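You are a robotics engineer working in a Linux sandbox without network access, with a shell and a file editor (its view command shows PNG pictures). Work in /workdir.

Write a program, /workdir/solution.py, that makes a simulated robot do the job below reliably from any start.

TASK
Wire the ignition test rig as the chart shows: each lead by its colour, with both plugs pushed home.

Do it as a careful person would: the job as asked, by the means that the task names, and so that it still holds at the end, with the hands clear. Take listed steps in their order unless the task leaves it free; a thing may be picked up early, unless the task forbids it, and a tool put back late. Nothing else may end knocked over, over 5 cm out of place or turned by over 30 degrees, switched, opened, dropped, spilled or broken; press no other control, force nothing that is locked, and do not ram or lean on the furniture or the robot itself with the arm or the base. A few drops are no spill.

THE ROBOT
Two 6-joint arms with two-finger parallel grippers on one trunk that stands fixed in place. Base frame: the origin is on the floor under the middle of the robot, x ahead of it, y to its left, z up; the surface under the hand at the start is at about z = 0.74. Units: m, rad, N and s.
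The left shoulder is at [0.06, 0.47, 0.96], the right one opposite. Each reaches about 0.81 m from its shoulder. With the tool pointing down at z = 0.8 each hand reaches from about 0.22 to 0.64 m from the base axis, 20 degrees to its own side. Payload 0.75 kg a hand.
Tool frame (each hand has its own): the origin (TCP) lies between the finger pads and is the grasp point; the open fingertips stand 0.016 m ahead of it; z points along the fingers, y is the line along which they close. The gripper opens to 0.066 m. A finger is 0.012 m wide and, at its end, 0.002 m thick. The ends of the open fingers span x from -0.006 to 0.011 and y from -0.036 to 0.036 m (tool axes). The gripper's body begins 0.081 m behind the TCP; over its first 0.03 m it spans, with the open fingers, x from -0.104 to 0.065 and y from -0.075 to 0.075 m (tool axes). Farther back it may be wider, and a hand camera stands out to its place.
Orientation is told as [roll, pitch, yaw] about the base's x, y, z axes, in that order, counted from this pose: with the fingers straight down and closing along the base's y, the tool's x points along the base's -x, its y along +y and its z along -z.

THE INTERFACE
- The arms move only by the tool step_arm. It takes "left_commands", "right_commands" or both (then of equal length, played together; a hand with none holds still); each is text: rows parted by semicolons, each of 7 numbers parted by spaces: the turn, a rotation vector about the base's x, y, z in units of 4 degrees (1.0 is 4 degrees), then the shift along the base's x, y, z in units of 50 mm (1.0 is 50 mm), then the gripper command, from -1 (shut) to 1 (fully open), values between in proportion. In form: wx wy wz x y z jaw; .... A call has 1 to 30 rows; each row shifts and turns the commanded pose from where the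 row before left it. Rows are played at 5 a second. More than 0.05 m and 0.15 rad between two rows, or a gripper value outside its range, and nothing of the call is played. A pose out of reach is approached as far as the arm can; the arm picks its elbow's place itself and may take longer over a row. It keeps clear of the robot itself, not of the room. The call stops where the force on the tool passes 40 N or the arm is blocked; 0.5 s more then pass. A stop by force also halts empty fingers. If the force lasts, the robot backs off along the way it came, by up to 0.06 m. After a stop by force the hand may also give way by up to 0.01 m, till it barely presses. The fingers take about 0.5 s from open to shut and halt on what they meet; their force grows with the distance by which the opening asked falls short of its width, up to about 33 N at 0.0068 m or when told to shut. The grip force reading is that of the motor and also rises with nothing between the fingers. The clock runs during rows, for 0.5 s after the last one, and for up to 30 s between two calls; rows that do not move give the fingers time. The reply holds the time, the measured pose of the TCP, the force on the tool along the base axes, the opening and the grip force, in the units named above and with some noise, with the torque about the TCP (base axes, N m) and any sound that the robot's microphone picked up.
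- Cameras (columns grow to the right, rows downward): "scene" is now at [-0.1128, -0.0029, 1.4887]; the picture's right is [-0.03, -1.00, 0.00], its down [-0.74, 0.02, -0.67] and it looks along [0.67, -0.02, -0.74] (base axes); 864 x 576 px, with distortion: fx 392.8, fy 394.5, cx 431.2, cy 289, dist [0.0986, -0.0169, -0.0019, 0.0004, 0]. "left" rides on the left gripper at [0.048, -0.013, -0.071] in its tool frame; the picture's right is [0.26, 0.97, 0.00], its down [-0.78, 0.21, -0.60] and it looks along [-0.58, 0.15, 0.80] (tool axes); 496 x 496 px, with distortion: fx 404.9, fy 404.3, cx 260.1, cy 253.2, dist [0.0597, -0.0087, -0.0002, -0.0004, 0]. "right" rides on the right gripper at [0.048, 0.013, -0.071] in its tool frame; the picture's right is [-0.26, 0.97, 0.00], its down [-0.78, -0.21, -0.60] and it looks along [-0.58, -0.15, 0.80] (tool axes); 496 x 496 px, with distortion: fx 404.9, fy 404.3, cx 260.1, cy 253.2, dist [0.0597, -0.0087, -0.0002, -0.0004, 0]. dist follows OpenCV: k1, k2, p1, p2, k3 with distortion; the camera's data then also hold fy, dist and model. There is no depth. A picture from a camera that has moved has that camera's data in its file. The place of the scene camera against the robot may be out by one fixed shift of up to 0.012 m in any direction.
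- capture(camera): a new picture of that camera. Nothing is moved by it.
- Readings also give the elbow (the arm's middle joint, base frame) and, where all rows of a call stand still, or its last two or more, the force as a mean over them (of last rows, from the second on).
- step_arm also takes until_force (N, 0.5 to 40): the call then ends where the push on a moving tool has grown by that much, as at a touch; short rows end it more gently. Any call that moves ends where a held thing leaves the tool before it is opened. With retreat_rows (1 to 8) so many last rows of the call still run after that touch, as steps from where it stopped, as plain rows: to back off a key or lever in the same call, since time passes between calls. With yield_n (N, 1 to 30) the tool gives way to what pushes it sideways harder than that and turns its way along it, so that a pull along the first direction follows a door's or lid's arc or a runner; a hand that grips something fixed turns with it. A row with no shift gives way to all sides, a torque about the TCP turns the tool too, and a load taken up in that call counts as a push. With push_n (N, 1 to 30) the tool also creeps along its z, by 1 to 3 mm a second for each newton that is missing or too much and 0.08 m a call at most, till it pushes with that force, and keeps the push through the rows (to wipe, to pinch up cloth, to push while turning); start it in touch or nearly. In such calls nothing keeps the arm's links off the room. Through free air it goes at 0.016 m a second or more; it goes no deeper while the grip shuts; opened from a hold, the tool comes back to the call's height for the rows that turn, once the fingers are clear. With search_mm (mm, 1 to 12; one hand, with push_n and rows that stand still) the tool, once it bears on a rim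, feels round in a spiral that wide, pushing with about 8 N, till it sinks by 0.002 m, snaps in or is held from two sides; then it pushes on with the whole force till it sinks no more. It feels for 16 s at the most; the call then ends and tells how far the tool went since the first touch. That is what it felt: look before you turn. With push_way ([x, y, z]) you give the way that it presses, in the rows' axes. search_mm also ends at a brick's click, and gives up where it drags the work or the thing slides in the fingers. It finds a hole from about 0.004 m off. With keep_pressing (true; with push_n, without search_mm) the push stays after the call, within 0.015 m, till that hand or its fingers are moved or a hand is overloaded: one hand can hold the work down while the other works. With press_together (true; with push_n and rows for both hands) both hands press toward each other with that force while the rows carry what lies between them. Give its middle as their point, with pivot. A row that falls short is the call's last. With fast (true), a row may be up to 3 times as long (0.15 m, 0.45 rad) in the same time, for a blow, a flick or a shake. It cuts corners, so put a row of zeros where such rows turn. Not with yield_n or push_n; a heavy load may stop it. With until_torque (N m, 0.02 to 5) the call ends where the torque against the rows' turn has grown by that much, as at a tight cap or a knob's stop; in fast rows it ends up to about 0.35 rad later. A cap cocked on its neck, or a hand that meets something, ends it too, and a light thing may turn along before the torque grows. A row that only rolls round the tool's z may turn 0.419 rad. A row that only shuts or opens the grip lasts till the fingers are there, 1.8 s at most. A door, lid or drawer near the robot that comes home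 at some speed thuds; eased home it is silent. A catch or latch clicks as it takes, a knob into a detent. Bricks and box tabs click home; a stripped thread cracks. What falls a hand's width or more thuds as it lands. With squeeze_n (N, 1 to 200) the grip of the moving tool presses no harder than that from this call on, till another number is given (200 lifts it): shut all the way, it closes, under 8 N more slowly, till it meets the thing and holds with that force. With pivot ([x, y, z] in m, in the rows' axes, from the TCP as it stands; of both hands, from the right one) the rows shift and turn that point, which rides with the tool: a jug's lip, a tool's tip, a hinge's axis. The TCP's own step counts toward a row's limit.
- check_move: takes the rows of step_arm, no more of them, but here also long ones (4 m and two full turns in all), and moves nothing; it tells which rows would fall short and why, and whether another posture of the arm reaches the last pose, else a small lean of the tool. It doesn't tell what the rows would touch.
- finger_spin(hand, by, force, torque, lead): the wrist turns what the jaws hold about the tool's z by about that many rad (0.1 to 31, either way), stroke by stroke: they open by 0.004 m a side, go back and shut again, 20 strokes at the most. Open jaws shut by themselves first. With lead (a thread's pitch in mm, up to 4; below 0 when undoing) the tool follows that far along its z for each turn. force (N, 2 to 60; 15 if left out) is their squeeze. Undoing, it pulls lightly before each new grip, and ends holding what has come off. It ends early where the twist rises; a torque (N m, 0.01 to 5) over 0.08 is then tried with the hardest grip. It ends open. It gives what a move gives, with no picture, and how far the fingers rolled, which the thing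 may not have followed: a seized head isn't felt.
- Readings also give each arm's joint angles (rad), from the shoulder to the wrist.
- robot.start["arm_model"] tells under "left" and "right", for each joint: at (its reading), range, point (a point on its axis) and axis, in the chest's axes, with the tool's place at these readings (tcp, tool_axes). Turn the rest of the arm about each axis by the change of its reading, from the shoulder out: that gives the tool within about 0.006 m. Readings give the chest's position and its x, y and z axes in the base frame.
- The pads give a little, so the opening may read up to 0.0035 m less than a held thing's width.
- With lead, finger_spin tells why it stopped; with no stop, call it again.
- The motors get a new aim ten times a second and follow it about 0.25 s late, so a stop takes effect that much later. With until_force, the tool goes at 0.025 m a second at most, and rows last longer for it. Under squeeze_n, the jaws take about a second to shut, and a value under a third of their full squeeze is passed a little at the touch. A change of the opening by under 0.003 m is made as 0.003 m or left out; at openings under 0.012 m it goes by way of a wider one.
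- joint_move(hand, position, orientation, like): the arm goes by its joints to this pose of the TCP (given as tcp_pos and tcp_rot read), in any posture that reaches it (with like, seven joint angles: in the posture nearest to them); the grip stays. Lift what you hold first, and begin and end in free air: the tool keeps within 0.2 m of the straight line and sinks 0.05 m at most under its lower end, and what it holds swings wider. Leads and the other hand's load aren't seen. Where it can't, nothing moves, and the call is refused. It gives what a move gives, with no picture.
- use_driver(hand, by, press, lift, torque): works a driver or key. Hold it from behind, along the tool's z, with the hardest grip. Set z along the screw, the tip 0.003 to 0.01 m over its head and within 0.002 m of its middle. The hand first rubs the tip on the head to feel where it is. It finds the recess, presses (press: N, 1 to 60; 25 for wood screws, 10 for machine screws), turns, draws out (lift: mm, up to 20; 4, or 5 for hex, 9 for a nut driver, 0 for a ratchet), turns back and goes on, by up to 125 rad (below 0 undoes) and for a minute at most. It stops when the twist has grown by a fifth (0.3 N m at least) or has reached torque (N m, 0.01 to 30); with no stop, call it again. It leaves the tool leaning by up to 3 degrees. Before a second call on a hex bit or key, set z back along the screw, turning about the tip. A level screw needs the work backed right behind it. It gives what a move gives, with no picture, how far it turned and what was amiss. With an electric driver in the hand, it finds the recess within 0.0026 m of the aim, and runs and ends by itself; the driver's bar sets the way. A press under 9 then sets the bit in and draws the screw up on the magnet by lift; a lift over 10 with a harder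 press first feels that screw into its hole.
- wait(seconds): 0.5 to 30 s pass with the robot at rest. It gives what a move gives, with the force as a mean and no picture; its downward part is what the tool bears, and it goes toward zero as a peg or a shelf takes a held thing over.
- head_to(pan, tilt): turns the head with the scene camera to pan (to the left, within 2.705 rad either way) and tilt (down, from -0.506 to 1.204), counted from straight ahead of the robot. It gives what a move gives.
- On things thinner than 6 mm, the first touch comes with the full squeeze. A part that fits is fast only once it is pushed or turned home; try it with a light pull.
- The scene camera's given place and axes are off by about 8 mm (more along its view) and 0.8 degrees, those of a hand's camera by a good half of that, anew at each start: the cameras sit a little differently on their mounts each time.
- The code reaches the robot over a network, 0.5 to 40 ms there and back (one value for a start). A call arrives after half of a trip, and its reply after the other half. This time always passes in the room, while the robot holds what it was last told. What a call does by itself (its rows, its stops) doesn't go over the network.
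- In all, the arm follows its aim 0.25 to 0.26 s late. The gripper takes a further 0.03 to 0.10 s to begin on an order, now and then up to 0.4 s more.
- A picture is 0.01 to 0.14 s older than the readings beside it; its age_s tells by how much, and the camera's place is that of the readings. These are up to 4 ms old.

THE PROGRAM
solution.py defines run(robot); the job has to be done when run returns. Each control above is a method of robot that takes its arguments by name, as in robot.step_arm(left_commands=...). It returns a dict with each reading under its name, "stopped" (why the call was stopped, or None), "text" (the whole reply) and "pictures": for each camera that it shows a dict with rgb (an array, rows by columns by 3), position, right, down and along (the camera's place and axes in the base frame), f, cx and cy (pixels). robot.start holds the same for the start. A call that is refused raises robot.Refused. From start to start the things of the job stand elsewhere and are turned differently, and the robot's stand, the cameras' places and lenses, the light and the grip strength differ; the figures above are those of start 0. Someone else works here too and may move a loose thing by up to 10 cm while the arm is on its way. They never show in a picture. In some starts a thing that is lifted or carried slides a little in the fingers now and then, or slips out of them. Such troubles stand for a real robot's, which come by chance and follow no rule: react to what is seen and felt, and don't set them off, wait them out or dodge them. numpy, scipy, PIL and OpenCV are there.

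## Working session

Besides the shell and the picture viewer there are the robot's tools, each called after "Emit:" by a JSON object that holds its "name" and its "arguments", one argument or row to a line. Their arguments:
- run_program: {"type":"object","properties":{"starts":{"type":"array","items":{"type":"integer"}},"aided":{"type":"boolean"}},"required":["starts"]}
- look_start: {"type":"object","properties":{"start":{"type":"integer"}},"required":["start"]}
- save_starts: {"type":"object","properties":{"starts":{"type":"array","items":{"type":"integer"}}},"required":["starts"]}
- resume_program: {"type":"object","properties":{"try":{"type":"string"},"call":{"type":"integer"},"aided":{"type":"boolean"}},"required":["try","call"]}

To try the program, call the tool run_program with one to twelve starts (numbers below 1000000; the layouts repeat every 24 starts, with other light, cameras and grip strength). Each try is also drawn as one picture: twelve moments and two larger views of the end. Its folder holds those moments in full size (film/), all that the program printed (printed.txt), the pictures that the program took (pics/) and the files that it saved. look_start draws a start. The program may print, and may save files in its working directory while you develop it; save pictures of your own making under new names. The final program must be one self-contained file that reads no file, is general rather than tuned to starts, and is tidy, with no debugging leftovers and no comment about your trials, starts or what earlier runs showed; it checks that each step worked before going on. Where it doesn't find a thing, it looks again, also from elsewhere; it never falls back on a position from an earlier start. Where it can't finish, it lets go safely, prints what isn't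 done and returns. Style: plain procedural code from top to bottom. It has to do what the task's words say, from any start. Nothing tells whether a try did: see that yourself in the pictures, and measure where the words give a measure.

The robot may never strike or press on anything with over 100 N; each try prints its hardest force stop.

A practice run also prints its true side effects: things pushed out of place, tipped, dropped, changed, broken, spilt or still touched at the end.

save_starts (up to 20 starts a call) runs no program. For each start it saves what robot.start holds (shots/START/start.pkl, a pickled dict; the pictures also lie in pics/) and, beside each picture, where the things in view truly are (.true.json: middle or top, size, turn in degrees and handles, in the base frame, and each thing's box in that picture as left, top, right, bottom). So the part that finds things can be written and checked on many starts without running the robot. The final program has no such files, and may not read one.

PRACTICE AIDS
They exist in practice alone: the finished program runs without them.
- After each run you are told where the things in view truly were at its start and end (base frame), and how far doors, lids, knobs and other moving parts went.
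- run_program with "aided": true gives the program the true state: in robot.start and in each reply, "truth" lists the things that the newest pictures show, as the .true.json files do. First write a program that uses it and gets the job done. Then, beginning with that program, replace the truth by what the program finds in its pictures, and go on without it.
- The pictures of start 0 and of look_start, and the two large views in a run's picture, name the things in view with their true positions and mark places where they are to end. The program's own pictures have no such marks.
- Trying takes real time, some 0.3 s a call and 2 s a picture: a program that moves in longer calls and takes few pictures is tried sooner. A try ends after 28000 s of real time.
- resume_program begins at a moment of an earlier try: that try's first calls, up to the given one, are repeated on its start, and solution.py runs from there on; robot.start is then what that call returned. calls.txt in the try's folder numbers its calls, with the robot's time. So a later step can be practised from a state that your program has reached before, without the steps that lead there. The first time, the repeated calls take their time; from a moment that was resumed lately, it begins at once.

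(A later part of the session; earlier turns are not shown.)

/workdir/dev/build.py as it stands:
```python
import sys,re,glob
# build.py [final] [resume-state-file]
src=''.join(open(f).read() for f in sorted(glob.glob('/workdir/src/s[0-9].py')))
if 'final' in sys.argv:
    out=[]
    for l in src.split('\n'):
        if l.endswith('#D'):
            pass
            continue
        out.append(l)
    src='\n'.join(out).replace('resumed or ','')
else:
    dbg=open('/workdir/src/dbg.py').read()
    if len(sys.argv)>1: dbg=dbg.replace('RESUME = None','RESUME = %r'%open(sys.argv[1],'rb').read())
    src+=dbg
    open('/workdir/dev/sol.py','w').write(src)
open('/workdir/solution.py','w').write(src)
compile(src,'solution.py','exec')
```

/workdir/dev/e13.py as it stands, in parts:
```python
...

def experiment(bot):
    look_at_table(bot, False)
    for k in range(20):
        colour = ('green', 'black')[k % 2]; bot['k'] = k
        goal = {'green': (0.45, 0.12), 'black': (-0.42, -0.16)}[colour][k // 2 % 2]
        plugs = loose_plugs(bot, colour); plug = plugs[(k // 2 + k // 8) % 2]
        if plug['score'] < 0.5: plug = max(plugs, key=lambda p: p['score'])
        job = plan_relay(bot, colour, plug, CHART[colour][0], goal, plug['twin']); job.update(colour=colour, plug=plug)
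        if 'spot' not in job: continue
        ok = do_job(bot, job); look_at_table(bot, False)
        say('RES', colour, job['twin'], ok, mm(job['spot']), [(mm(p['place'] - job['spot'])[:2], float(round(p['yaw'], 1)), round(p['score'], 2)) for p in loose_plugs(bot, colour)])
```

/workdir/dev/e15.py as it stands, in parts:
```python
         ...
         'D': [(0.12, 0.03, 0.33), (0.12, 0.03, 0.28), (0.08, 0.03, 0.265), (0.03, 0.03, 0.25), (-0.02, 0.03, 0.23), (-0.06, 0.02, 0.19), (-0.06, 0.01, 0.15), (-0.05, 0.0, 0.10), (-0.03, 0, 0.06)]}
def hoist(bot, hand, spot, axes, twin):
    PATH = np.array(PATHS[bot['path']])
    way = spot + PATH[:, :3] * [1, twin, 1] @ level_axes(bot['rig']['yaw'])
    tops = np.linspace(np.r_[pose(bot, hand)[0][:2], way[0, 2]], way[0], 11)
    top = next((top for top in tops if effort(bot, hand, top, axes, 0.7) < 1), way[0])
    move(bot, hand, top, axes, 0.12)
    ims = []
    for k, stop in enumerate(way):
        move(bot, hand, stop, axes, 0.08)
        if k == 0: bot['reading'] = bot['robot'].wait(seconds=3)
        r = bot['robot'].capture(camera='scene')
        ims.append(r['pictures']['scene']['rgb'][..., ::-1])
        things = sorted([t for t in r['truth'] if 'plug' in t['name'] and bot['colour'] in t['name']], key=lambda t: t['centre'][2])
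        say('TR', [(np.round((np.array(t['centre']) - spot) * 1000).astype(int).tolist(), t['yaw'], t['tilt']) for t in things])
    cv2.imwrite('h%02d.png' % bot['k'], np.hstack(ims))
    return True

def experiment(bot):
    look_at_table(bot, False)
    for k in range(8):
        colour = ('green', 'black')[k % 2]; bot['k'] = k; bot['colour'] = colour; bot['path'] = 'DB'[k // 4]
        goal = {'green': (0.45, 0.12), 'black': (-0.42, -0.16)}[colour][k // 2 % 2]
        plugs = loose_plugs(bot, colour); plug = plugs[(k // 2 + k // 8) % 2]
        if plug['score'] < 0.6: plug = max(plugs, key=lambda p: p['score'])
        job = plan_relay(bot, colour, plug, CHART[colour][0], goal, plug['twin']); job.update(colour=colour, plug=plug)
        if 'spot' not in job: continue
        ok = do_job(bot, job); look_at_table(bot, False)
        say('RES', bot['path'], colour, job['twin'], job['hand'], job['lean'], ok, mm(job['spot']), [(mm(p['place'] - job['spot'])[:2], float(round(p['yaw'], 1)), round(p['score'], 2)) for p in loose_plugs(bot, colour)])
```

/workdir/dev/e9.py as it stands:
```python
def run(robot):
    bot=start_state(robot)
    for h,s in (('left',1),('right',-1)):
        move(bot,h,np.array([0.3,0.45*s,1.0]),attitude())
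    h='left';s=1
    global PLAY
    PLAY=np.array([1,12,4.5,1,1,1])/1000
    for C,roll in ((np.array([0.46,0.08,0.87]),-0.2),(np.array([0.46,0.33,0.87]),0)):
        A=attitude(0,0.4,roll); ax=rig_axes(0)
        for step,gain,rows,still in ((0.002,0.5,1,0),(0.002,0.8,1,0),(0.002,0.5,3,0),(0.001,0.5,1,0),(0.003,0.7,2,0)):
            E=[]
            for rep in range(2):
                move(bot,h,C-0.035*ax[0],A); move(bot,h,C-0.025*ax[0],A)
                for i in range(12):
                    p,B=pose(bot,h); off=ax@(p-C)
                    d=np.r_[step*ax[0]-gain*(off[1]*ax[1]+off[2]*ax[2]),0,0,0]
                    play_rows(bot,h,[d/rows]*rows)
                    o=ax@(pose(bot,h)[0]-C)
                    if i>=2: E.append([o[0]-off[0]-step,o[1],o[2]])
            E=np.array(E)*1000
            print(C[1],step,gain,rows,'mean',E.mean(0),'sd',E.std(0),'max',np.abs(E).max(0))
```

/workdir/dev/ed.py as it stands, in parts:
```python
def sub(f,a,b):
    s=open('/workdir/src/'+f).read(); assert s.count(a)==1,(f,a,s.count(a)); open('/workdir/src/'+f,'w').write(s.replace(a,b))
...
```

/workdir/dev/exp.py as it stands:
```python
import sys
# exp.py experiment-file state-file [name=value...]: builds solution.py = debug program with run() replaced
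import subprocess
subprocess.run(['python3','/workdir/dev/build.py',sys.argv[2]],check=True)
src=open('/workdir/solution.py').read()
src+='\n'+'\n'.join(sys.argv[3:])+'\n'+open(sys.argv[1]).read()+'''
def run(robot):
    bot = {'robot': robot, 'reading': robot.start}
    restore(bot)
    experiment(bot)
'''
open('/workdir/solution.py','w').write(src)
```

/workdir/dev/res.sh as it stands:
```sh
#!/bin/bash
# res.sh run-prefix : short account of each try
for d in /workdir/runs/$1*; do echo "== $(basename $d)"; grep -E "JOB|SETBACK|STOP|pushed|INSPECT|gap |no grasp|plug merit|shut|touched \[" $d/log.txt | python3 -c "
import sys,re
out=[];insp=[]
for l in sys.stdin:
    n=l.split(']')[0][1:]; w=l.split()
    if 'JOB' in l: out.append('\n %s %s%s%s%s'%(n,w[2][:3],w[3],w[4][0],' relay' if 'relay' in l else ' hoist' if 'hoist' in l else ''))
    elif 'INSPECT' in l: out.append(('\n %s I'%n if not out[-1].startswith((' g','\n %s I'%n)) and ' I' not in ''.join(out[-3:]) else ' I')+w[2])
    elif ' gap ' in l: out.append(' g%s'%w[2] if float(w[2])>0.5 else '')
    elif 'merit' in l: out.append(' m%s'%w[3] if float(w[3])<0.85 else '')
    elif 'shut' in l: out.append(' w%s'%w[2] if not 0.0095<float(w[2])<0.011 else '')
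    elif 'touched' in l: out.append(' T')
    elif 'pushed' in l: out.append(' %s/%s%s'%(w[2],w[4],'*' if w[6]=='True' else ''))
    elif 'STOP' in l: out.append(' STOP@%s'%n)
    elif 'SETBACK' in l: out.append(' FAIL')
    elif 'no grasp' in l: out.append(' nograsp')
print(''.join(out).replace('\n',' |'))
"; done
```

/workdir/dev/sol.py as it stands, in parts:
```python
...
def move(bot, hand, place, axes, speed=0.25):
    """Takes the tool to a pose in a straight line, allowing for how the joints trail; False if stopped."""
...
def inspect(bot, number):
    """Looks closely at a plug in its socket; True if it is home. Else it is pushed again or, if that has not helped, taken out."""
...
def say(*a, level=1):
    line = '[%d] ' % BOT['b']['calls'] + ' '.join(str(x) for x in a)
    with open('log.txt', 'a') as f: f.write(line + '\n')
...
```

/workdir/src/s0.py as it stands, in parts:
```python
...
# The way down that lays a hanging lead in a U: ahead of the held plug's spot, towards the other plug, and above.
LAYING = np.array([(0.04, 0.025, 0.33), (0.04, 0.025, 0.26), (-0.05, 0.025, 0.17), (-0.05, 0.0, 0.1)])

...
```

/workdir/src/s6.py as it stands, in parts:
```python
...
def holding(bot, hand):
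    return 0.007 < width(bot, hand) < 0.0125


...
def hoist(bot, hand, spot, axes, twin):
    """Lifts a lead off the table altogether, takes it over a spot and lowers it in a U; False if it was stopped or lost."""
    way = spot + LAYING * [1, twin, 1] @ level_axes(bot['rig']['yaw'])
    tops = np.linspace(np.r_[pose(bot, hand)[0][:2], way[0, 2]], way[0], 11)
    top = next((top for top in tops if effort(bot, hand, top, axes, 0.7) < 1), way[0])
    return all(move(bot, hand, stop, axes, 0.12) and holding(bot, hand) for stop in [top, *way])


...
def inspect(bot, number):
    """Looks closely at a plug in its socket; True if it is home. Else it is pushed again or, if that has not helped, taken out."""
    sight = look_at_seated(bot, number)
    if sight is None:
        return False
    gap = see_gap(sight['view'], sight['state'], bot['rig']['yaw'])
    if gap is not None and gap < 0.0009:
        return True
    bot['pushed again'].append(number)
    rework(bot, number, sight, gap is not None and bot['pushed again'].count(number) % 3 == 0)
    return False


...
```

```bash
cd /workdir; grep -E "RES|TR" runs/034*/log.txt | cut -d' ' -f2- | tr -d '[](),' | cut -c1-200
```

```text
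TR 50 -43 74 138.0 10 123 -33 320 -90.0 89
TR 51 -52 27 147.0 15 119 -33 267 -90.0 90
TR 36 -49 17 143.0 23 81 -34 261 -89.0 92
TR 7 -48 14 153.0 37 30 -34 241 -89.0 91
TR -186 7 0 111.0 20 -22 -35 222 -90.0 91
TR -180 -51 -52 137.0 15 -61 -23 180 -90.0 91
TR -173 -33 -99 144.0 9 -60 -15 135 -90.0 90
TR -156 -26 -140 158.0 9 -47 -2 88 -90.0 91
TR -158 -15 -148 172.0 8 -28 -6 49 -90.0 91
RES D green -1 left 0.58 True 384.6 512.7 746.0 -50.4 -0.4 0.1 0.82 -84.9 -9.4 -2.9 0.34
TR 43 -46 63 115.0 9 124 -34 313 -90.0 88
TR 43 -55 23 125.0 14 119 -34 268 -90.0 89
TR 35 -54 17 121.0 24 81 -37 264 -91.0 91
TR -120 -8 19 113.0 13 31 -34 238 -90.0 90
TR -86 -48 11 119.0 49 -20 -35 219 -90.0 90
TR -87 -58 10 -169.0 54 -61 -24 179 -90.0 90
TR -52 -67 9 -113.0 56 -58 -17 134 -90.0 89
TR -49 -72 0 -100.0 90 -48 -4 88 -90.0 90
TR -48 -69 0 -100.0 90 -29 -4 46 -90.0 89
RES D black -1 right 0.58 True 392.7 -367.3 746.0 -1.5 0.6 -0.1 0.91 -43.5 -69.9 -0.3 0.95
TR 55 -25 78 169.0 11 125 -34 315 -107.0 89
TR 59 -27 39 169.0 15 125 -34 269 -103.0 89
TR 47 -28 26 169.0 21 85 -35 260 -91.0 90
TR 17 -28 15 167.0 33 33 -35 243 -90.0 90
TR -15 -35 221 -93.0 90
TR -54 -25 182 -96.0 90
TR -57 -19 140 -104.0 89
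TR -44 -4 89 -97.0 90
TR -28 -6 47 -91.0 90
RES D green -1 left 0.58 True 387.8 172.7 746.0 -26.5 -2.4 0.1 0.79 -62.5 -8.4 -3.0 0.37
TR 37 27 64 68.0 11 123 24 314 -90.0 90
TR 41 41 27 53.0 15 123 25 269 -91.0 90
TR 34 43 16 56.0 32 84 24 252 -91.0 90
TR -167 -23 27 103.0 29 34 27 240 -91.0 90
TR -72 70 10 66.0 51 -18 22 217 -91.0 90
TR -73 74 9 2.0 54 -57 16 179 -90.0 90
TR -69 75 9 -45.0 55 -60 4 139 -91.0 90
TR -36 78 8 -74.0 58 -46 -4 89 -90.0 90
TR -23 74 1 -85.0 83 -28 -7 46 -91.0 90
RES D black 1 right 0.58 True 391.1 -187.3 746.0 -23.8 77.1 0.1 0.88 -1.3 -0.9 0.0 0.88
TR 10 -28 82 176.0 11 79 -32 320 87.0 91
TR 13 -24 39 175.0 15 76 -33 272 80.0 92
TR 11 -23 18 173.0 21 78 -33 241 80.0 92
TR 4 -23 15 171.0 36 37 -34 231 79.0 93
TR -165 -29 19 -171.0 10 -7 -36 211 78.0 93
TR 6 -47 10 170.0 54 -52 -33 194 79.0 92
TR -69 -27 4 158.0 70 -56 -19 136 85.0 91
TR -44 -27 0 -102.0 90 -51 -4 91 79.0 92
TR -44 -26 0 -106.0 90 -23 -4 49 84.0 91
RES B green -1 left 0.58 True 384.6 512.7 746.0 -15.9 10.1 -0.7 0.77 -47.4 -16.9 -0.3 0.8
TR -21 -89 77 105.0 18 70 -35 323 -90.0 89
TR -15 -80 21 112.0 17 70 -36 266 -90.0 90
TR -19 -72 15 104.0 37 71 -35 236 -90.0 90
TR -29 -70 10 98.0 51 31 -36 223 -91.0 91
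TR -33 -78 10 145.0 53 -15 -34 208 -91.0 90
TR -35 -82 9 -170.0 55 -59 -36 187 -91.0 90
TR -39 -84 1 -109.0 82 -63 -20 132 -90.0 89
TR -40 -81 1 -101.0 87 -57 -5 87 -90.0 90
TR -40 -78 0 -98.0 87 -31 -3 46 -90.0 90
RES B black -1 right 0.58 True 392.7 -367.3 746.0 -0.0 -2.4 0.0 0.93 -36.0 -75.9 -0.1 0.97
TR 2 42 70 44.0 16 76 25 318 -91.0 92
TR 3 47 28 34.0 19 76 25 268 -91.0 93
TR 0 45 16 38.0 30 76 25 240 -91.0 92
TR -20 40 12 47.0 47 37 26 223 -91.0 92
TR -23 44 10 27.0 53 -7 25 212 -91.0 93
TR -28 47 8 -12.0 58 -54 25 191 -91.0 93
TR -40 47 1 -74.0 85 -53 10 138 -92.0 95
TR -41 46 0 -92.0 90 -55 -5 88 -92.0 95
TR -40 42 0 -92.0 90 -23 -9 47 -92.0 95
RES B green 1 left 0.58 True 388.5 92.7 746.0 -43.8 47.6 0.0 0.8 -4.8 -0.4 0.3 0.78
TR -3 43 65 64.0 14 75 22 314 -91.0 90
TR -3 48 25 56.0 17 72 24 269 -91.0 90
TR -8 47 16 55.0 29 72 24 239 -90.0 90
TR -157 42 18 77.0 21 34 26 220 -90.0 89
TR -161 33 15 92.0 34 -12 27 209 -91.0 90
TR -172 37 12 80.0 47 -56 23 190 -91.0 90
TR -167 57 9 16.0 54 -59 8 138 -91.0 90
TR -140 96 1 -25.0 85 -55 -6 87 -91.0 90
TR -136 94 1 -31.0 82 -28 -6 48 -91.0 90
RES B black 1 right 0.58 True 391.1 -187.3 746.0 -133.3 102.6 1.3 0.97 1.7 2.1 0.3 0.73
```

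```bash
cd /workdir; python3 - <<'EOF'
s=open('dev/e15.py').read()
s=s[s.index('def hoist'):]
s='''PATHS = {'E': [(0.06, 0.06, 0.33), (0.06, 0.06, 0.27), (0.06, 0.02, 0.24), (0.06, -0.01, 0.21), (0.03, -0.01, 0.18), (0.0, -0.01, 0.15), (-0.04, 0.0, 0.10), (-0.03, 0, 0.06)],
         'F': [(0.06, 0.02, 0.33), (0.06, 0.02, 0.27), (0.06, 0.02, 0.23), (0.06, 0.02, 0.19), (0.04, 0.01, 0.16), (0.0, 0.0, 0.13), (-0.04, 0.0, 0.10), (-0.03, 0, 0.06)]}
'''+s.replace("'DB'[k // 4]","'EF'[k // 6]").replace('range(8)','range(12)')
s=s.replace("""        say('TR', [(np.round((np.array(t['centre']) - spot) * 1000).astype(int).tolist(), t['yaw'], t['tilt']) for t in things])
""","""        if len(things) == 2: row.append('%d,%d,%d h%d t%d' % (*((np.array(things[0]['centre']) - spot) * 1000 * [1, twin, 1]), twin * ((things[0]['yaw'] + 270) % 360 - 180), things[0]['tilt']))
        else: row.append('-')
    say('TR', ' | '.join(row))
""").replace("ims = []","ims = []; row = []")
open('dev/e16.py','w').write(s)
EOF
python3 dev/exp.py dev/e16.py runs/029_start20/state0036.pkl
```

```text
(no output)
```

Emit:
{"name": "resume_program", "arguments": {
  "try": "029_start20",
  "call": 36,
  "aided": true
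}}

```text
start 20: the program ran to its end; ended at 851 s after 678 calls; force stops 0; side effects: none; picture: runs/035_start20/film.png
truly, at the start (base frame, m): green test lead middle [0.353, 0.113, 0.743]; green bullet plug middle [0.423, 0.173, 0.746], turned -72.0 degrees; green bullet plug middle [0.445, 0.107, 0.746], turned -72.0 degrees; yellow test lead middle [0.365, 0.347, 0.743]; yellow bullet plug middle [0.457, 0.328, 0.746], turned -124.0 degrees; yellow bullet plug middle [0.418, 0.27, 0.746], turned -124.0 degrees; red test lead middle [0.317, -0.299, 0.743]; red bullet plug middle [0.399, -0.236, 0.746], turned -72.0 degrees; red bullet plug middle [0.42, -0.303, 0.746], turned -72.0 degrees; blue test lead middle [0.374, -0.009, 0.743]; blue bullet plug middle [0.459, 0.007, 0.746], turned -92.0 degrees; blue bullet plug middle [0.457, -0.062, 0.746], turned -92.0 degrees; black test lead middle [0.262, -0.02, 0.743]; black bullet plug middle [0.347, 0.018, 0.746], turned -88.0 degrees; black bullet plug middle [0.349, -0.052, 0.746], turned -88.0 degrees
truly, at the end (base frame, m): green test lead middle [0.284, 0.206, 0.744]; green bullet plug middle [0.391, 0.164, 0.747], turned -112.0 degrees; green bullet plug middle [0.233, 0.11, 0.747], turned 175.0 degrees; yellow test lead middle [0.365, 0.347, 0.743]; yellow bullet plug middle [0.457, 0.328, 0.746], turned -124.0 degrees; yellow bullet plug middle [0.418, 0.27, 0.746], turned -124.0 degrees; red test lead middle [0.31, -0.287, 0.743]; red bullet plug middle [0.399, -0.239, 0.746], turned -81.0 degrees; red bullet plug middle [0.411, -0.296, 0.746], turned -77.0 degrees; blue test lead middle [0.311, 0.028, 0.743]; blue bullet plug middle [0.39, 0.014, 0.746],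 turned -111.0 degrees; blue bullet plug middle [0.39, -0.027, 0.746], turned -97.0 degrees; black test lead middle [0.309, -0.154, 0.744]; black bullet plug middle [0.393, -0.113, 0.747], turned -89.0 degrees; black bullet plug middle [0.396, -0.189, 0.747], turned -88.0 degrees
```

```bash
cd /workdir; grep -E "RES|TR" runs/035*/log.txt | cut -d' ' -f2- | tr -d '[]()' | cut -c1-250
```

```text
TR -16,49,71 h163 t4 | -15,76,18 h143 t16 | -18,67,14 h139 t38 | -22,57,10 h141 t52 | -18,71,9 h84 t54 | 10,88,9 h43 t56 | 6,86,0 h21 t90 | 0,81,0 h8 t90
RES E green -1 left 0.58 True 384.6, 512.7, 746.0 2.1, 2.6, 0.0, 0.8, -6.9, -75.4, 0.0, 0.79
TR -12,75,73 h133 t10 | -11,82,18 h124 t16 | -14,74,15 h117 t35 | -70,-37,19 h141 t13 | -69,-5,11 h50 t48 | -76,-5,9 h28 t54 | -52,-13,0 h-39 t90 | -52,-15,0 h-35 t90
RES E black -1 right 0.58 True 392.7, -367.3, 746.0 -37.5, 17.1, 0.8, 0.63, -4.5, -0.9, -0.1, 0.9
TR -16,75,66 h143 t14 | -16,79,18 h133 t18 | -19,72,16 h129 t32 | -42,29,11 h155 t50 | -44,39,9 h111 t54 | -19,53,8 h49 t58 | -13,55,0 h12 t87 | -15,51,1 h0 t85
RES E green 1 left 0.58 True 388.5, 92.7, 746.0 -18.3, 56.6, -0.1, 0.75, -0.3, -4.9, 0.0, 0.75
TR 0,21,71 h-141 t16 | -20,36,21 h-141 t10 | -24,27,18 h-119 t22 | -57,-54,19 h-74 t10 | -65,-50,12 h-91 t47 | -68,-54,9 h-78 t56 | -70,-53,0 h-11 t90 | -70,-53,0 h-11 t90
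RES E black 1 right 0.58 True 391.1, -187.3, 746.0 -8.8, 3.6, -0.4, 0.92, -74.8, -47.4, -0.1, 0.79
TR -18,93,78 h153 t14 | -13,94,18 h141 t19 | -16,85,14 h139 t39 | -23,65,10 h151 t53 | -17,77,9 h90 t54 | 0,85,9 h47 t55 | 10,79,1 h35 t86 | 2,71,0 h3 t88
RES E green -1 left 0.58 True 384.6, 512.7, 746.0 2.1, 5.6, 0.0, 0.8, -3.9, -64.9, 0.1, 0.77
TR -18,87,64 h161 t10 | -20,93,18 h152 t22 | -22,85,12 h137 t45 | -72,-23,14 h81 t39 | -25,99,3 h104 t71 | -26,102,1 h61 t82 | -29,103,0 h23 t90 | -29,101,0 h13 t90
RES E black -1 right 0.58 True 392.7, -367.3, 746.0 -0.0, -0.9, 0.0, 0.95, -30.0, -96.9, -0.3, 0.96
TR -12,31,57 h147 t16 | -12,36,18 h137 t19 | -19,37,15 h133 t37 | -25,39,10 h123 t51 | -14,46,9 h71 t55 | 8,51,1 h10 t87 | 8,50,1 h12 t85 | 2,45,1 h-6 t84
RES F green 1 left 0.58 True 388.5, 92.7, 746.0 -1.8, 50.6, -0.1, 0.78, -1.8, -1.9, 0.1, 0.74
TR -15,34,63 h152 t14 | -16,41,18 h140 t20 | -21,41,15 h134 t35 | -27,42,11 h123 t50 | -16,51,9 h66 t54 | 9,61,2 h27 t78 | 6,58,0 h15 t86 | 0,54,1 h-2 t85
RES F black 1 right 0.58 True 391.1, -187.3, 746.0 0.2, 56.1, -0.1, 0.92, 1.7, -0.9, 0.0, 0.83
TR -14,40,81 h152 t16 | -13,45,18 h142 t21 | -20,45,14 h138 t38 | -50,36,11 h148 t49 | -42,54,9 h95 t54 | -8,75,1 h34 t85 | -9,75,1 h24 t85 | -10,71,1 h6 t84
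RES F green 1 left 0.58 True 385.4, 432.7, 746.0 -16.6, 76.6, 0.0, 0.8, -0.1, 0.1, 0.0, 0.79
TR -15,31,67 h158 t15 | -19,40,17 h145 t23 | -25,40,15 h137 t37 | -29,41,11 h125 t50 | -18,52,9 h69 t55 | 8,62,3 h36 t73 | 6,61,1 h18 t85 | -1,55,1 h-3 t85
RES F black 1 right 0.58 True 393.5, -447.3, 746.0 -0.7, 56.6, -0.1, 0.94, -0.7, -1.9, 0.0, 0.92
TR -12,55,57 h163 t14 | -13,59,18 h157 t21 | -27,53,12 h158 t46 | -125,12,8 h-164 t58 | -142,37,1 h168 t84 | -156,53,0 h109 t90 | -162,56,0 h-65 t90 | -162,56,0 h-64 t90
RES F green -1 left 0.58 True 387.8, 172.7, 746.0 0.5, -2.4, -0.4, 0.79, -158.5, -54.9, -1.7, 0.48
TR -14,53,67 h163 t14 | -16,56,18 h153 t20 | -22,56,14 h139 t37 | -30,57,11 h127 t50 | -21,68,10 h70 t54 | 16,86,8 h23 t57 | 11,87,0 h13 t87 | 5,82,1 h3 t84
RES F black -1 right 0.58 True 390.3, -107.3, 746.0 0.9, -2.9, 0.0, 0.93, 5.4, -77.9, 0.0, 0.9
```

```bash
cd /workdir/dev; python3 - <<'EOF'
from ed import *
import inspect, ed
print(inspect.getsource(ed))
EOF
```

```text
def sub(f,a,b):
    s=open('/workdir/src/'+f).read(); assert s.count(a)==1,(f,a,s.count(a)); open('/workdir/src/'+f,'w').write(s.replace(a,b))
def between(f,a,b,new):
    s=open('/workdir/src/'+f).read(); i=s.index(a); j=s.index(b,i+1) if b else len(s); open('/workdir/src/'+f,'w').write(s[:i]+new+s[j:])
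```

```bash
cd /workdir/dev; python3 - <<'EOF'
from ed import *
sub('s0.py',"[(0.04, 0.025, 0.33), (0.04, 0.025, 0.26), (-0.05, 0.025, 0.17), (-0.05, 0.0, 0.1)]","[(0.07, 0.025, 0.33), (0.07, 0.02, 0.19), (0.05, 0.005, 0.16), (-0.03, 0.0, 0.1), (-0.02, 0.0, 0.06)]")
sub('s6.py',"""    return all(move(bot, hand, stop, axes, 0.12) and holding(bot, hand) for stop in [top, *way])
""","""    if not all(move(bot, hand, stop, axes, 0.12) and holding(bot, hand) for stop in (top, way[0])):
        return False
    bot['reading'] = bot['robot'].wait(seconds=SWING_TIME)
    bot['calls'] += 1  #D
    return all(holding(bot, hand) and move(bot, hand, stop, axes, 0.06) for stop in way[1:])
""")
sub('s6.py','takes it over a spot and lowers it in a U;','lets it come to rest over a spot and lowers it in a U;')
sub('s0.py',"(-0.02, 0.0, 0.06)])\n","(-0.02, 0.0, 0.06)])\nSWING_TIME = 3.0\n")
s=open('e13.py').read()
open('e17.py','w').write(s[s.index('def experiment'):].replace("plug['score'] < 0.5","plug['score'] < 0.6"))
EOF
cd ..; python3 dev/exp.py dev/e17.py runs/029_start20/state0036.pkl
```

```text
(no output)
```

Emit:
{"name": "resume_program", "arguments": {
  "try": "029_start20",
  "call": 36
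}}

```text
start 20: the program ran to its end; ended at 1281 s after 882 calls; force stops 0; side effects: none; picture: runs/036_start20/film.png
truly, at the start (base frame, m): green test lead middle [0.353, 0.113, 0.743]; green bullet plug middle [0.423, 0.173, 0.746], turned -72.0 degrees; green bullet plug middle [0.445, 0.107, 0.746], turned -72.0 degrees; yellow test lead middle [0.365, 0.347, 0.743]; yellow bullet plug middle [0.457, 0.328, 0.746], turned -124.0 degrees; yellow bullet plug middle [0.418, 0.27, 0.746], turned -124.0 degrees; red test lead middle [0.317, -0.299, 0.743]; red bullet plug middle [0.399, -0.236, 0.746], turned -72.0 degrees; red bullet plug middle [0.42, -0.303, 0.746], turned -72.0 degrees; blue test lead middle [0.374, -0.009, 0.743]; blue bullet plug middle [0.459, 0.007, 0.746], turned -92.0 degrees; blue bullet plug middle [0.457, -0.062, 0.746], turned -92.0 degrees; black test lead middle [0.262, -0.02, 0.743]; black bullet plug middle [0.347, 0.018, 0.746], turned -88.0 degrees; black bullet plug middle [0.349, -0.052, 0.746], turned -88.0 degrees
truly, at the end (base frame, m): green test lead middle [0.315, 0.124, 0.745]; green bullet plug middle [0.408, 0.142, 0.747], turned -100.0 degrees; green bullet plug middle [0.391, 0.084, 0.747], turned -90.0 degrees; yellow test lead middle [0.365, 0.347, 0.743]; yellow bullet plug middle [0.457, 0.328, 0.746], turned -124.0 degrees; yellow bullet plug middle [0.418, 0.27, 0.746], turned -124.0 degrees; red test lead middle [0.312, -0.292, 0.745]; red bullet plug middle [0.39, -0.226, 0.746], turned -71.0 degrees; red bullet plug middle [0.419, -0.303, 0.746], turned -78.0 degrees; blue test lead middle [0.325, 0.011, 0.743]; blue bullet plug middle [0.409, 0.006, 0.746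], turned -103.0 degrees; blue bullet plug middle [0.406, -0.032, 0.746], turned -86.0 degrees; black test lead middle [0.35, -0.349, 0.758]; black bullet plug middle [0.336, -0.412, 0.746], turned -138.0 degrees; black bullet plug middle [0.274, -0.307, 0.747], turned 76.0 degrees
```

```bash
cd /workdir; grep -E "RES|TR" runs/036*/log.txt | cut -d' ' -f2- | tr -d '[]()' | cut -c1-250
```

```text
RES green -1 True 384.6, 512.7, 746.0 3.6, 2.6, 0.0, 0.81, 9.6, -63.4, 0.1, 0.76
RES black -1 True 392.7, -367.3, 746.0 1.5, 0.6, 0.0, 0.95, 1.5, -77.4, -0.1, 0.91
RES green 1 True 388.5, 92.7, 746.0 23.7, 49.1, -0.1, 0.76, 1.2, -1.9, 0.1, 0.79
RES black 1 True 391.1, -187.3, 746.0 0.2, 2.1, 0.1, 0.84, -23.8, -56.4, -1.2, 0.86
RES green -1 True 384.6, 512.7, 746.0 -0.9, 4.1, -0.1, 0.79, 23.1, -37.9, 0.3, 0.77
RES black -1 True 392.7, -367.3, 746.0 7.5, 23.1, -0.4, 0.79, -4.5, -0.9, 0.1, 0.8
RES green 1 True 388.5, 92.7, 746.0 -1.8, 20.6, -0.3, 0.76, -3.3, -0.4, 0.4, 0.75
RES black 1 True 391.1, -187.3, 746.0 -8.8, 2.1, -0.4, 0.92, -67.3, -50.4, 0.0, 0.81
RES green 1 True 385.4, 432.7, 746.0 -0.1, 0.1, -0.1, 0.77, 7.4, -26.9, 0.4, 0.67
RES black 1 True 393.5, -447.3, 746.0 23.3, 70.1, 0.0, 0.93, 3.8, 1.1, 0.0, 0.95
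RES green -1 True 387.8, 172.7, 746.0 0.5, -2.4, 0.0, 0.79, 8.0, -69.9, 0.1, 0.78
RES black -1 True 390.3, -107.3, 746.0 0.9, 0.1, 0.0, 0.91, 6.9, -83.9, -0.1, 0.84
RES green 1 True 385.4, 432.7, 746.0 26.9, 49.6, -0.3, 0.78, 2.9, 0.1, 0.0, 0.78
RES black 1 True 393.5, -447.3, 746.0 14.3, 77.6, 0.1, 0.92, 0.8, -1.9, 0.0, 0.95
RES green -1 True 387.8, 172.7, 746.0 2.0, -3.9, 0.0, 0.78, 15.5, -71.4, 0.1, 0.77
RES black -1 True 390.3, -107.3, 746.0 0.9, -1.4, -0.1, 0.9, 5.4, -64.4, 0.0, 0.9
RES green -1 True 384.6, 512.7, 746.0 3.6, 1.1, -0.1, 0.78, 9.6, -78.4, 0.0, 0.78
RES black -1 True 392.7, -367.3, 746.0 -117.0, 65.1, 3.0, 0.88, -25.5, -17.4, -0.5, 0.95
RES green 1 True 388.5, 92.7, 746.0 16.2, 53.6, -0.3, 0.75, -0.3, -3.4, 0.0, 0.76
RES black 1 False 391.1, -187.3, 746.0 -113.8, -116.4, 3.0, 0.85, -55.3, -221.4, -0.8, 0.93
```

```bash
cd /workdir/dev; python3 - <<'EOF'
from ed import *
sub('s6.py',"gap is not None and gap < 0.0009:","gap is not None and gap < (0.0011 if number in bot['pushed again'] else 0.0007):")
EOF
cd ..; grep -n "SWING_TIME\|^LAYING" src/*.py; python3 dev/build.py
```

```text
src/s0.py:47:LAYING = np.array([(0.07, 0.025, 0.33), (0.07, 0.02, 0.19), (0.05, 0.005, 0.16), (-0.03, 0.0, 0.1), (-0.02, 0.0, 0.06)])
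src/s0.py:48:SWING_TIME = 3.0
src/s6.py:123:    bot['reading'] = bot['robot'].wait(seconds=SWING_TIME)
```

Emit:
{"name": "run_program", "arguments": {
  "starts": [28,29,30,32,34,37,38,41]
}}

```text
start 28: the program ran to its end; ended at 847 s after 800 calls; force stops 0; side effects: none; picture: runs/037_start28/film.png
truly, at the start (base frame, m): green test lead middle [0.292, 0.154, 0.743]; green bullet plug middle [0.378, 0.19, 0.746], turned -90.0 degrees; green bullet plug middle [0.378, 0.12, 0.746], turned -90.0 degrees; yellow test lead middle [0.378, 0.267, 0.743]; yellow bullet plug middle [0.446, 0.33, 0.746], turned -69.0 degrees; yellow bullet plug middle [0.471, 0.265, 0.746], turned -69.0 degrees; red test lead middle [0.339, -0.219, 0.743]; red bullet plug middle [0.442, -0.239, 0.746], turned -124.0 degrees; red bullet plug middle [0.402, -0.297, 0.746], turned -124.0 degrees; blue test lead middle [0.309, 0.033, 0.743]; blue bullet plug middle [0.402, 0.03, 0.746], turned -114.0 degrees; blue bullet plug middle [0.373, -0.034, 0.746], turned -114.0 degrees; black test lead middle [0.314, -0.108, 0.743]; black bullet plug middle [0.406, -0.125, 0.746], turned -123.0 degrees; black bullet plug middle [0.367, -0.184, 0.746], turned -123.0 degrees
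truly, at the end (base frame, m): green test lead middle [0.413, 0.272, 0.754]; green bullet plug middle [0.497, 0.32, 0.766], turned -90.0 degrees; green bullet plug middle [0.497, 0.224, 0.766], turned -90.0 degrees; yellow test lead middle [0.413, 0.128, 0.753]; yellow bullet plug middle [0.497, 0.176, 0.766], turned -90.0 degrees; yellow bullet plug middle [0.497, 0.078, 0.766], turned -91.0 degrees; red test lead middle [0.411, -0.065, 0.754]; red bullet plug middle [0.497, 0.03, 0.766], turned -89.0 degrees; red bullet plug middle [0.497, -0.16, 0.766], turned -91.0 degrees; blue test lead middle [0.413, -0.069, 0.756]; blue bullet plug middle [0.497, -0.018, 0.766], turned -90.0 degrees; blue bullet plug middle [0.497, -0.112, 0.766], turned -90.0 degrees; black test lead middle [0.413, -0.255, 0.754]; black bullet plug middle [0.497, -0.208, 0.766], turned -90.0 degrees; black bullet plug middle [0.497, -0.305, 0.766], turned -90.0 degrees
All five leads are wired and every plug is home.
failed 0 calls 800

start 29: the program ran to its end; ended at 808 s after 759 calls; force stops 0; side effects: none; picture: runs/037_start29/film.png
truly, at the start (base frame, m): green test lead middle [0.308, 0.117, 0.743]; green bullet plug middle [0.393, 0.154, 0.746], turned -89.0 degrees; green bullet plug middle [0.395, 0.084, 0.746], turned -89.0 degrees; yellow test lead middle [0.311, 0.258, 0.743]; yellow bullet plug middle [0.386, 0.314, 0.746], turned -76.0 degrees; yellow bullet plug middle [0.403, 0.246, 0.746], turned -76.0 degrees; red test lead middle [0.298, -0.316, 0.743]; red bullet plug middle [0.357, -0.233, 0.746], turned -55.0 degrees; red bullet plug middle [0.397, -0.291, 0.746], turned -55.0 degrees; blue test lead middle [0.334, -0.01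, 0.743]; blue bullet plug middle [0.424, 0.012, 0.746], turned -98.0 degrees; blue bullet plug middle [0.414, -0.057, 0.746], turned -98.0 degrees; black test lead middle [0.351, -0.168, 0.743]; black bullet plug middle [0.432, -0.122, 0.746], turned -83.0 degrees; black bullet plug middle [0.441, -0.192, 0.746], turned -83.0 degrees
truly, at the end (base frame, m): green test lead middle [0.413, 0.271, 0.754]; green bullet plug middle [0.497, 0.32, 0.766], turned -90.0 degrees; green bullet plug middle [0.497, 0.224, 0.766], turned -90.0 degrees; yellow test lead middle [0.412, 0.128, 0.756]; yellow bullet plug middle [0.497, 0.176, 0.766], turned -91.0 degrees; yellow bullet plug middle [0.497, 0.078, 0.766], turned -90.0 degrees; red test lead middle [0.412, -0.064, 0.753]; red bullet plug middle [0.497, 0.03, 0.766], turned -89.0 degrees; red bullet plug middle [0.497, -0.16, 0.766], turned -90.0 degrees; blue test lead middle [0.412, -0.066, 0.756]; blue bullet plug middle [0.497, -0.018, 0.766], turned -89.0 degrees; blue bullet plug middle [0.497, -0.112, 0.766], turned -90.0 degrees; black test lead middle [0.413, -0.257, 0.754]; black bullet plug middle [0.497, -0.208, 0.766], turned -90.0 degrees; black bullet plug middle [0.497, -0.305, 0.766], turned -90.0 degrees
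All five leads are wired and every plug is home.
failed 0 calls 759

start 30: the program ran to its end; ended at 798 s after 760 calls; force stops 0; side effects: none; picture: runs/037_start30/film.png
truly, at the start (base frame, m): green test lead middle [0.357, 0.061, 0.743]; green bullet plug middle [0.415, 0.134, 0.746], turned -61.0 degrees; green bullet plug middle [0.449, 0.073, 0.746], turned -61.0 degrees; yellow test lead middle [0.297, 0.26, 0.743]; yellow bullet plug middle [0.379, 0.304, 0.746], turned -85.0 degrees; yellow bullet plug middle [0.386, 0.234, 0.746], turned -85.0 degrees; red test lead middle [0.283, -0.341, 0.743]; red bullet plug middle [0.377, -0.3, 0.746], turned -86.0 degrees; red bullet plug middle [0.382, -0.369, 0.746], turned -86.0 degrees; blue test lead middle [0.314, -0.021, 0.743]; blue bullet plug middle [0.399, -0.018, 0.746], turned -111.0 degrees; blue bullet plug middle [0.395, -0.066, 0.746], turned -100.0 degrees; black test lead middle [0.354, -0.139, 0.743]; black bullet plug middle [0.446, -0.158, 0.746], turned -124.0 degrees; black bullet plug middle [0.407, -0.216, 0.746], turned -124.0 degrees
truly, at the end (base frame, m): green test lead middle [0.413, 0.22, 0.754]; green bullet plug middle [0.497, 0.27, 0.766], turned -90.0 degrees; green bullet plug middle [0.497, 0.174, 0.766], turned -90.0 degrees; yellow test lead middle [0.412, 0.078, 0.756]; yellow bullet plug middle [0.497, 0.126, 0.766], turned -90.0 degrees; yellow bullet plug middle [0.497, 0.028, 0.766], turned -90.0 degrees; red test lead middle [0.412, -0.115, 0.753]; red bullet plug middle [0.497, -0.02, 0.766], turned -89.0 degrees; red bullet plug middle [0.497, -0.21, 0.766], turned -90.0 degrees; blue test lead middle [0.412, -0.115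, 0.756]; blue bullet plug middle [0.497, -0.068, 0.766], turned -90.0 degrees; blue bullet plug middle [0.497, -0.162, 0.766], turned -90.0 degrees; black test lead middle [0.413, -0.305, 0.754]; black bullet plug middle [0.497, -0.258, 0.766], turned -90.0 degrees; black bullet plug middle [0.497, -0.355, 0.766], turned -90.0 degrees
All five leads are wired and every plug is home.
failed 0 calls 760

start 32: the program ran to its end; ended at 835 s after 790 calls; force stops 0; side effects: none; picture: runs/037_start32/film.png
truly, at the start (base frame, m): green test lead middle [0.324, 0.044, 0.743]; green bullet plug middle [0.395, 0.105, 0.746], turned -72.0 degrees; green bullet plug middle [0.417, 0.038, 0.746], turned -72.0 degrees; yellow test lead middle [0.411, 0.232, 0.743]; yellow bullet plug middle [0.505, 0.23, 0.746], turned -113.0 degrees; yellow bullet plug middle [0.477, 0.166, 0.746], turned -113.0 degrees; red test lead middle [0.302, -0.348, 0.743]; red bullet plug middle [0.374, -0.276, 0.746], turned -65.0 degrees; red bullet plug middle [0.404, -0.339, 0.746], turned -65.0 degrees; blue test lead middle [0.352, -0.033, 0.743]; blue bullet plug middle [0.442, -0.007, 0.746], turned -96.0 degrees; blue bullet plug middle [0.435, -0.077, 0.746], turned -96.0 degrees; black test lead middle [0.401, -0.232, 0.743]; black bullet plug middle [0.478, -0.19, 0.746], turned -76.0 degrees; black bullet plug middle [0.495, -0.258, 0.746], turned -76.0 degrees
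truly, at the end (base frame, m): green test lead middle [0.463, 0.221, 0.754]; green bullet plug middle [0.547, 0.27, 0.766], turned -90.0 degrees; green bullet plug middle [0.547, 0.174, 0.766], turned -90.0 degrees; yellow test lead middle [0.462, 0.076, 0.756]; yellow bullet plug middle [0.547, 0.126, 0.766], turned -90.0 degrees; yellow bullet plug middle [0.547, 0.028, 0.766], turned -90.0 degrees; red test lead middle [0.462, -0.114, 0.754]; red bullet plug middle [0.547, -0.02, 0.766], turned -89.0 degrees; red bullet plug middle [0.547, -0.21, 0.766], turned -90.0 degrees; blue test lead middle [0.462, -0.115, 0.757]; blue bullet plug middle [0.547, -0.068, 0.766], turned -90.0 degrees; blue bullet plug middle [0.547, -0.162, 0.766], turned -90.0 degrees; black test lead middle [0.464, -0.295, 0.754]; black bullet plug middle [0.547, -0.258, 0.766], turned -90.0 degrees; black bullet plug middle [0.547, -0.355, 0.766], turned -90.0 degrees
All five leads are wired and every plug is home.
failed 0 calls 790

start 34: the program ran to its end; ended at 845 s after 792 calls; force stops 0; side effects: none; picture: runs/037_start34/film.png
truly, at the start (base frame, m): green test lead middle [0.333, 0.2, 0.743]; green bullet plug middle [0.426, 0.202, 0.746], turned -111.0 degrees; green bullet plug middle [0.401, 0.137, 0.746], turned -111.0 degrees; yellow test lead middle [0.263, 0.277, 0.743]; yellow bullet plug middle [0.345, 0.323, 0.746], turned -83.0 degrees; yellow bullet plug middle [0.353, 0.253, 0.746], turned -83.0 degrees; red test lead middle [0.328, -0.349, 0.743]; red bullet plug middle [0.406, -0.282, 0.746], turned -69.0 degrees; red bullet plug middle [0.431, -0.348, 0.746], turned -69.0 degrees; blue test lead middle [0.371, 0.006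, 0.743]; blue bullet plug middle [0.449, 0.057, 0.746], turned -79.0 degrees; blue bullet plug middle [0.462, -0.012, 0.746], turned -79.0 degrees; black test lead middle [0.339, -0.159, 0.743]; black bullet plug middle [0.423, -0.118, 0.746], turned -87.0 degrees; black bullet plug middle [0.427, -0.188, 0.746], turned -87.0 degrees
truly, at the end (base frame, m): green test lead middle [0.413, 0.272, 0.754]; green bullet plug middle [0.497, 0.32, 0.766], turned -89.0 degrees; green bullet plug middle [0.497, 0.224, 0.766], turned -90.0 degrees; yellow test lead middle [0.412, 0.127, 0.756]; yellow bullet plug middle [0.497, 0.176, 0.766], turned -90.0 degrees; yellow bullet plug middle [0.497, 0.078, 0.766], turned -90.0 degrees; red test lead middle [0.412, -0.065, 0.753]; red bullet plug middle [0.497, 0.03, 0.766], turned -89.0 degrees; red bullet plug middle [0.497, -0.16, 0.766], turned -90.0 degrees; blue test lead middle [0.412, -0.065, 0.756]; blue bullet plug middle [0.497, -0.018, 0.766], turned -89.0 degrees; blue bullet plug middle [0.497, -0.112, 0.766], turned -90.0 degrees; black test lead middle [0.413, -0.256, 0.753]; black bullet plug middle [0.497, -0.208, 0.766], turned -90.0 degrees; black bullet plug middle [0.497, -0.305, 0.766], turned -90.0 degrees
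All five leads are wired and every plug is home.
failed 0 calls 792

start 37: the program ran to its end; ended at 825 s after 791 calls; force stops 0; side effects: none; picture: runs/037_start37/film.png
truly, at the start (base frame, m): green test lead middle [0.418, 0.05, 0.743]; green bullet plug middle [0.497, 0.1, 0.746], turned -80.0 degrees; green bullet plug middle [0.51, 0.031, 0.746], turned -80.0 degrees; yellow test lead middle [0.398, 0.243, 0.743]; yellow bullet plug middle [0.473, 0.298, 0.746], turned -76.0 degrees; yellow bullet plug middle [0.49, 0.23, 0.746], turned -76.0 degrees; red test lead middle [0.286, -0.269, 0.743]; red bullet plug middle [0.388, -0.265, 0.746], turned -108.0 degrees; red bullet plug middle [0.367, -0.332, 0.746], turned -108.0 degrees; blue test lead middle [0.42, -0.057, 0.743]; blue bullet plug middle [0.495, -0.009, 0.746], turned -74.0 degrees; blue bullet plug middle [0.515, -0.076, 0.746], turned -74.0 degrees; black test lead middle [0.347, -0.128, 0.743]; black bullet plug middle [0.435, -0.099, 0.746], turned -94.0 degrees; black bullet plug middle [0.431, -0.168, 0.746], turned -94.0 degrees
truly, at the end (base frame, m): green test lead middle [0.463, 0.221, 0.754]; green bullet plug middle [0.547, 0.27, 0.766], turned -89.0 degrees; green bullet plug middle [0.547, 0.174, 0.766], turned -90.0 degrees; yellow test lead middle [0.462, 0.076, 0.756]; yellow bullet plug middle [0.547, 0.126, 0.766], turned -90.0 degrees; yellow bullet plug middle [0.547, 0.028, 0.766], turned -90.0 degrees; red test lead middle [0.461, -0.114, 0.757]; red bullet plug middle [0.547, -0.02, 0.766], turned -89.0 degrees; red bullet plug middle [0.547, -0.21, 0.766], turned -90.0 degrees; blue test lead middle [0.463, -0.108,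 0.754]; blue bullet plug middle [0.547, -0.068, 0.766], turned -90.0 degrees; blue bullet plug middle [0.547, -0.162, 0.766], turned -90.0 degrees; black test lead middle [0.463, -0.307, 0.753]; black bullet plug middle [0.547, -0.258, 0.766], turned -90.0 degrees; black bullet plug middle [0.547, -0.355, 0.766], turned -91.0 degrees
All five leads are wired and every plug is home.
failed 0 calls 791

start 38: the program ran to its end; ended at 794 s after 765 calls; force stops 0; side effects: none; picture: runs/037_start38/film.png
truly, at the start (base frame, m): green test lead middle [0.289, 0.123, 0.743]; green bullet plug middle [0.37, 0.169, 0.746], turned -83.0 degrees; green bullet plug middle [0.379, 0.1, 0.746], turned -83.0 degrees; yellow test lead middle [0.298, 0.259, 0.743]; yellow bullet plug middle [0.352, 0.334, 0.746], turned -58.0 degrees; yellow bullet plug middle [0.389, 0.275, 0.746], turned -58.0 degrees; red test lead middle [0.345, -0.268, 0.743]; red bullet plug middle [0.447, -0.27, 0.746], turned -111.0 degrees; red bullet plug middle [0.422, -0.335, 0.746], turned -111.0 degrees; blue test lead middle [0.381, 0.044, 0.743]; blue bullet plug middle [0.466, 0.081, 0.746], turned -89.0 degrees; blue bullet plug middle [0.468, 0.011, 0.746], turned -89.0 degrees; black test lead middle [0.272, -0.059, 0.743]; black bullet plug middle [0.364, -0.075, 0.746], turned -122.0 degrees; black bullet plug middle [0.327, -0.134, 0.746], turned -122.0 degrees
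truly, at the end (base frame, m): green test lead middle [0.413, 0.272, 0.753]; green bullet plug middle [0.497, 0.32, 0.766], turned -90.0 degrees; green bullet plug middle [0.497, 0.224, 0.766], turned -90.0 degrees; yellow test lead middle [0.412, 0.126, 0.756]; yellow bullet plug middle [0.497, 0.176, 0.766], turned -90.0 degrees; yellow bullet plug middle [0.497, 0.078, 0.766], turned -90.0 degrees; red test lead middle [0.411, -0.064, 0.756]; red bullet plug middle [0.497, 0.03, 0.766], turned -89.0 degrees; red bullet plug middle [0.497, -0.16, 0.766], turned -90.0 degrees; blue test lead middle [0.413, -0.064, 0.754]; blue bullet plug middle [0.497, -0.018, 0.766], turned -90.0 degrees; blue bullet plug middle [0.497, -0.112, 0.766], turned -90.0 degrees; black test lead middle [0.413, -0.256, 0.753]; black bullet plug middle [0.497, -0.208, 0.766], turned -90.0 degrees; black bullet plug middle [0.497, -0.305, 0.766], turned -90.0 degrees
All five leads are wired and every plug is home.
failed 0 calls 765

start 41: the program ran to its end; ended at 820 s after 781 calls; force stops 0; side effects: none; picture: runs/037_start41/film.png
truly, at the start (base frame, m): green test lead middle [0.373, 0.035, 0.743]; green bullet plug middle [0.433, 0.106, 0.746], turned -63.0 degrees; green bullet plug middle [0.466, 0.044, 0.746], turned -63.0 degrees; yellow test lead middle [0.417, 0.23, 0.743]; yellow bullet plug middle [0.474, 0.303, 0.746], turned -61.0 degrees; yellow bullet plug middle [0.509, 0.242, 0.746], turned -61.0 degrees; red test lead middle [0.379, -0.253, 0.743]; red bullet plug middle [0.481, -0.263, 0.746], turned -115.0 degrees; red bullet plug middle [0.451, -0.326, 0.746], turned -115.0 degrees; blue test lead middle [0.392, -0.054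, 0.743]; blue bullet plug middle [0.47, -0.002, 0.746], turned -79.0 degrees; blue bullet plug middle [0.484, -0.071, 0.746], turned -78.0 degrees; black test lead middle [0.366, -0.185, 0.744]; black bullet plug middle [0.449, -0.137, 0.746], turned -79.0 degrees; black bullet plug middle [0.455, -0.208, 0.746], turned -84.0 degrees
truly, at the end (base frame, m): green test lead middle [0.463, 0.221, 0.754]; green bullet plug middle [0.547, 0.27, 0.766], turned -89.0 degrees; green bullet plug middle [0.547, 0.174, 0.766], turned -90.0 degrees; yellow test lead middle [0.462, 0.076, 0.756]; yellow bullet plug middle [0.547, 0.126, 0.766], turned -90.0 degrees; yellow bullet plug middle [0.547, 0.028, 0.766], turned -90.0 degrees; red test lead middle [0.462, -0.114, 0.754]; red bullet plug middle [0.547, -0.02, 0.766], turned -89.0 degrees; red bullet plug middle [0.547, -0.21, 0.766], turned -90.0 degrees; blue test lead middle [0.462, -0.115, 0.756]; blue bullet plug middle [0.547, -0.068, 0.766], turned -90.0 degrees; blue bullet plug middle [0.547, -0.162, 0.766], turned -90.0 degrees; black test lead middle [0.463, -0.307, 0.754]; black bullet plug middle [0.547, -0.258, 0.766], turned -90.0 degrees; black bullet plug middle [0.547, -0.355, 0.766], turned -90.0 degrees
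All five leads are wired and every plug is home.
failed 0 calls 781
```

```bash
cd /workdir; dev/res.sh 037 | fold -w 220
```

```text
== 037_start28
 | 37 gre0l hoist | 82 bla8r hoist | 127 yel3l hoist | 174 yel2l T 20/11.9* | 238 yel3l T 20/12.3* | 300 blu6r T 20/12.4* | 360 blu5r T 18/12.6* | 418 red4r T 16/12.3* | 479 red7r T 18/12.2* | 537 bla8r T 18/12.1* | 594 
bla9r T 18/12.1* | 650 gre1l T 18/12.0* | 708 gre0l T 18/11.9* | 768 I0 I1 I2 I3 I4 I5 I6 I7 I8 I9
== 037_start29
 | 37 gre0l hoist | 82 bla8r hoist | 120 blu6r T 16/12.0* | 183 blu5r T 16/12.1* | 247 yel3l T 16/12.0* | 308 yel2l T 18/11.9* | 368 gre1l T 18/12.0* | 431 gre0l T 20/12.2* | 493 red4r T 16/12.0* | 554 red7r T 18/12.2* |
 616 bla8r T 16/12.5* | 671 bla9r T 18/12.2* | 726 I0 I1 I2 I3 I4 I5 I6 I7 I8 I9
== 037_start30
 | 37 gre0l hoist | 84 bla9r hoist | 126 blu6r T 16/12.2* | 184 blu5r T 18/12.5* | 244 yel3l T 18/12.1* | 309 yel2l T 20/11.9* | 372 red4r T 18/12.1* | 431 red7r T 18/12.6* | 488 gre1l T 18/11.8* | 551 gre0l T 20/12.2* |
 613 bla8r T 18/12.2* | 669 bla9r T 20/12.3* | 725 I0 I1 I2 I3 I4 I5 I6 I7 I8 I9
== 037_start32
 | 37 gre0l hoist | 84 bla8r hoist | 128 blu6r T 18/12.0* | 190 blu5r T 18/12.3* | 254 yel3l T 18/12.3* | 320 yel2l T 20/12.2* | 387 gre1l T 18/12.3* | 450 gre0l T 18/12.1* | 512 red4r T 20/12.3* | 570 red7r T 18/11.7* |
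 633 bla8r T 22/12.0* | 697 bla9r T 22/12.6* | 758 I0 I1 I2 I3 I4 I5 I6 I7 I8 I9
== 037_start34
 | 37 gre0l hoist | 85 bla8r hoist | 130 blu6r T 20/12.2* | 190 blu5r T 18/12.0* | 249 yel3l T 18/12.0* | 311 yel2l T 8/0.1 T 18/12.1* | 404 gre1l T 20/12.5* | 464 gre0l T 20/12.4* | 528 red4r T STOP@582 18/12.1* | 588 r
ed7r T 16/12.4* | 650 bla8r T 20/12.1* | 706 bla9r T 16/12.3* | 760 I0 I1 I2 I3 I4 I5 I6 I7 I8 I9
== 037_start37
 | 37 gre0l hoist | 88 bla9r hoist | 131 blu6r T 20/12.2* | 198 blu5r T 20/12.5* | 266 yel3l T 20/12.2* | 331 yel2l T 18/11.9* | 395 red4r T 20/12.3* | 458 red7r T 20/12.1* | 518 gre1l T 20/12.0* | 580 gre0l T 20/11.9* |
 643 bla8r T 20/12.5* | 702 bla9r T 20/12.2* | 759 I0 I1 I2 I3 I4 I5 I6 I7 I8 I9
== 037_start38
 | 37 gre0l hoist | 84 bla8r hoist | 125 blu6r T 20/12.2* | 190 blu5r T 18/12.0* | 252 yel3l T 18/12.0* | 314 yel2l T 18/12.1* | 377 gre1l T 18/11.8* | 436 gre0l T 16/12.3* | 493 red4r T 16/12.6* | 555 red7r T 20/12.4* |
 618 bla8r T 16/12.4* | 675 bla9r T 18/12.2* | 732 I0 I1 I2 I3 I4 I5 I6 I7 I8 I9
== 037_start41
 | 37 gre0l hoist | 80 bla8r hoist | 125 blu6r T 18/12.1* | 186 blu5r T 16/12.1* | 248 red4r T 16/12.2* | 310 red7r T 20/12.3* | 372 yel3l T 18/11.9* | 438 yel2l T 16/12.3* | 502 bla8r T 20/12.3* | 562 bla9r T 18/12.2* |
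 624 gre1l T 20/11.8* | 687 gre0l T 20/12.2* | 748 I0 I1 I2 I3 I4 I5 I6 I7 I8 I9
```

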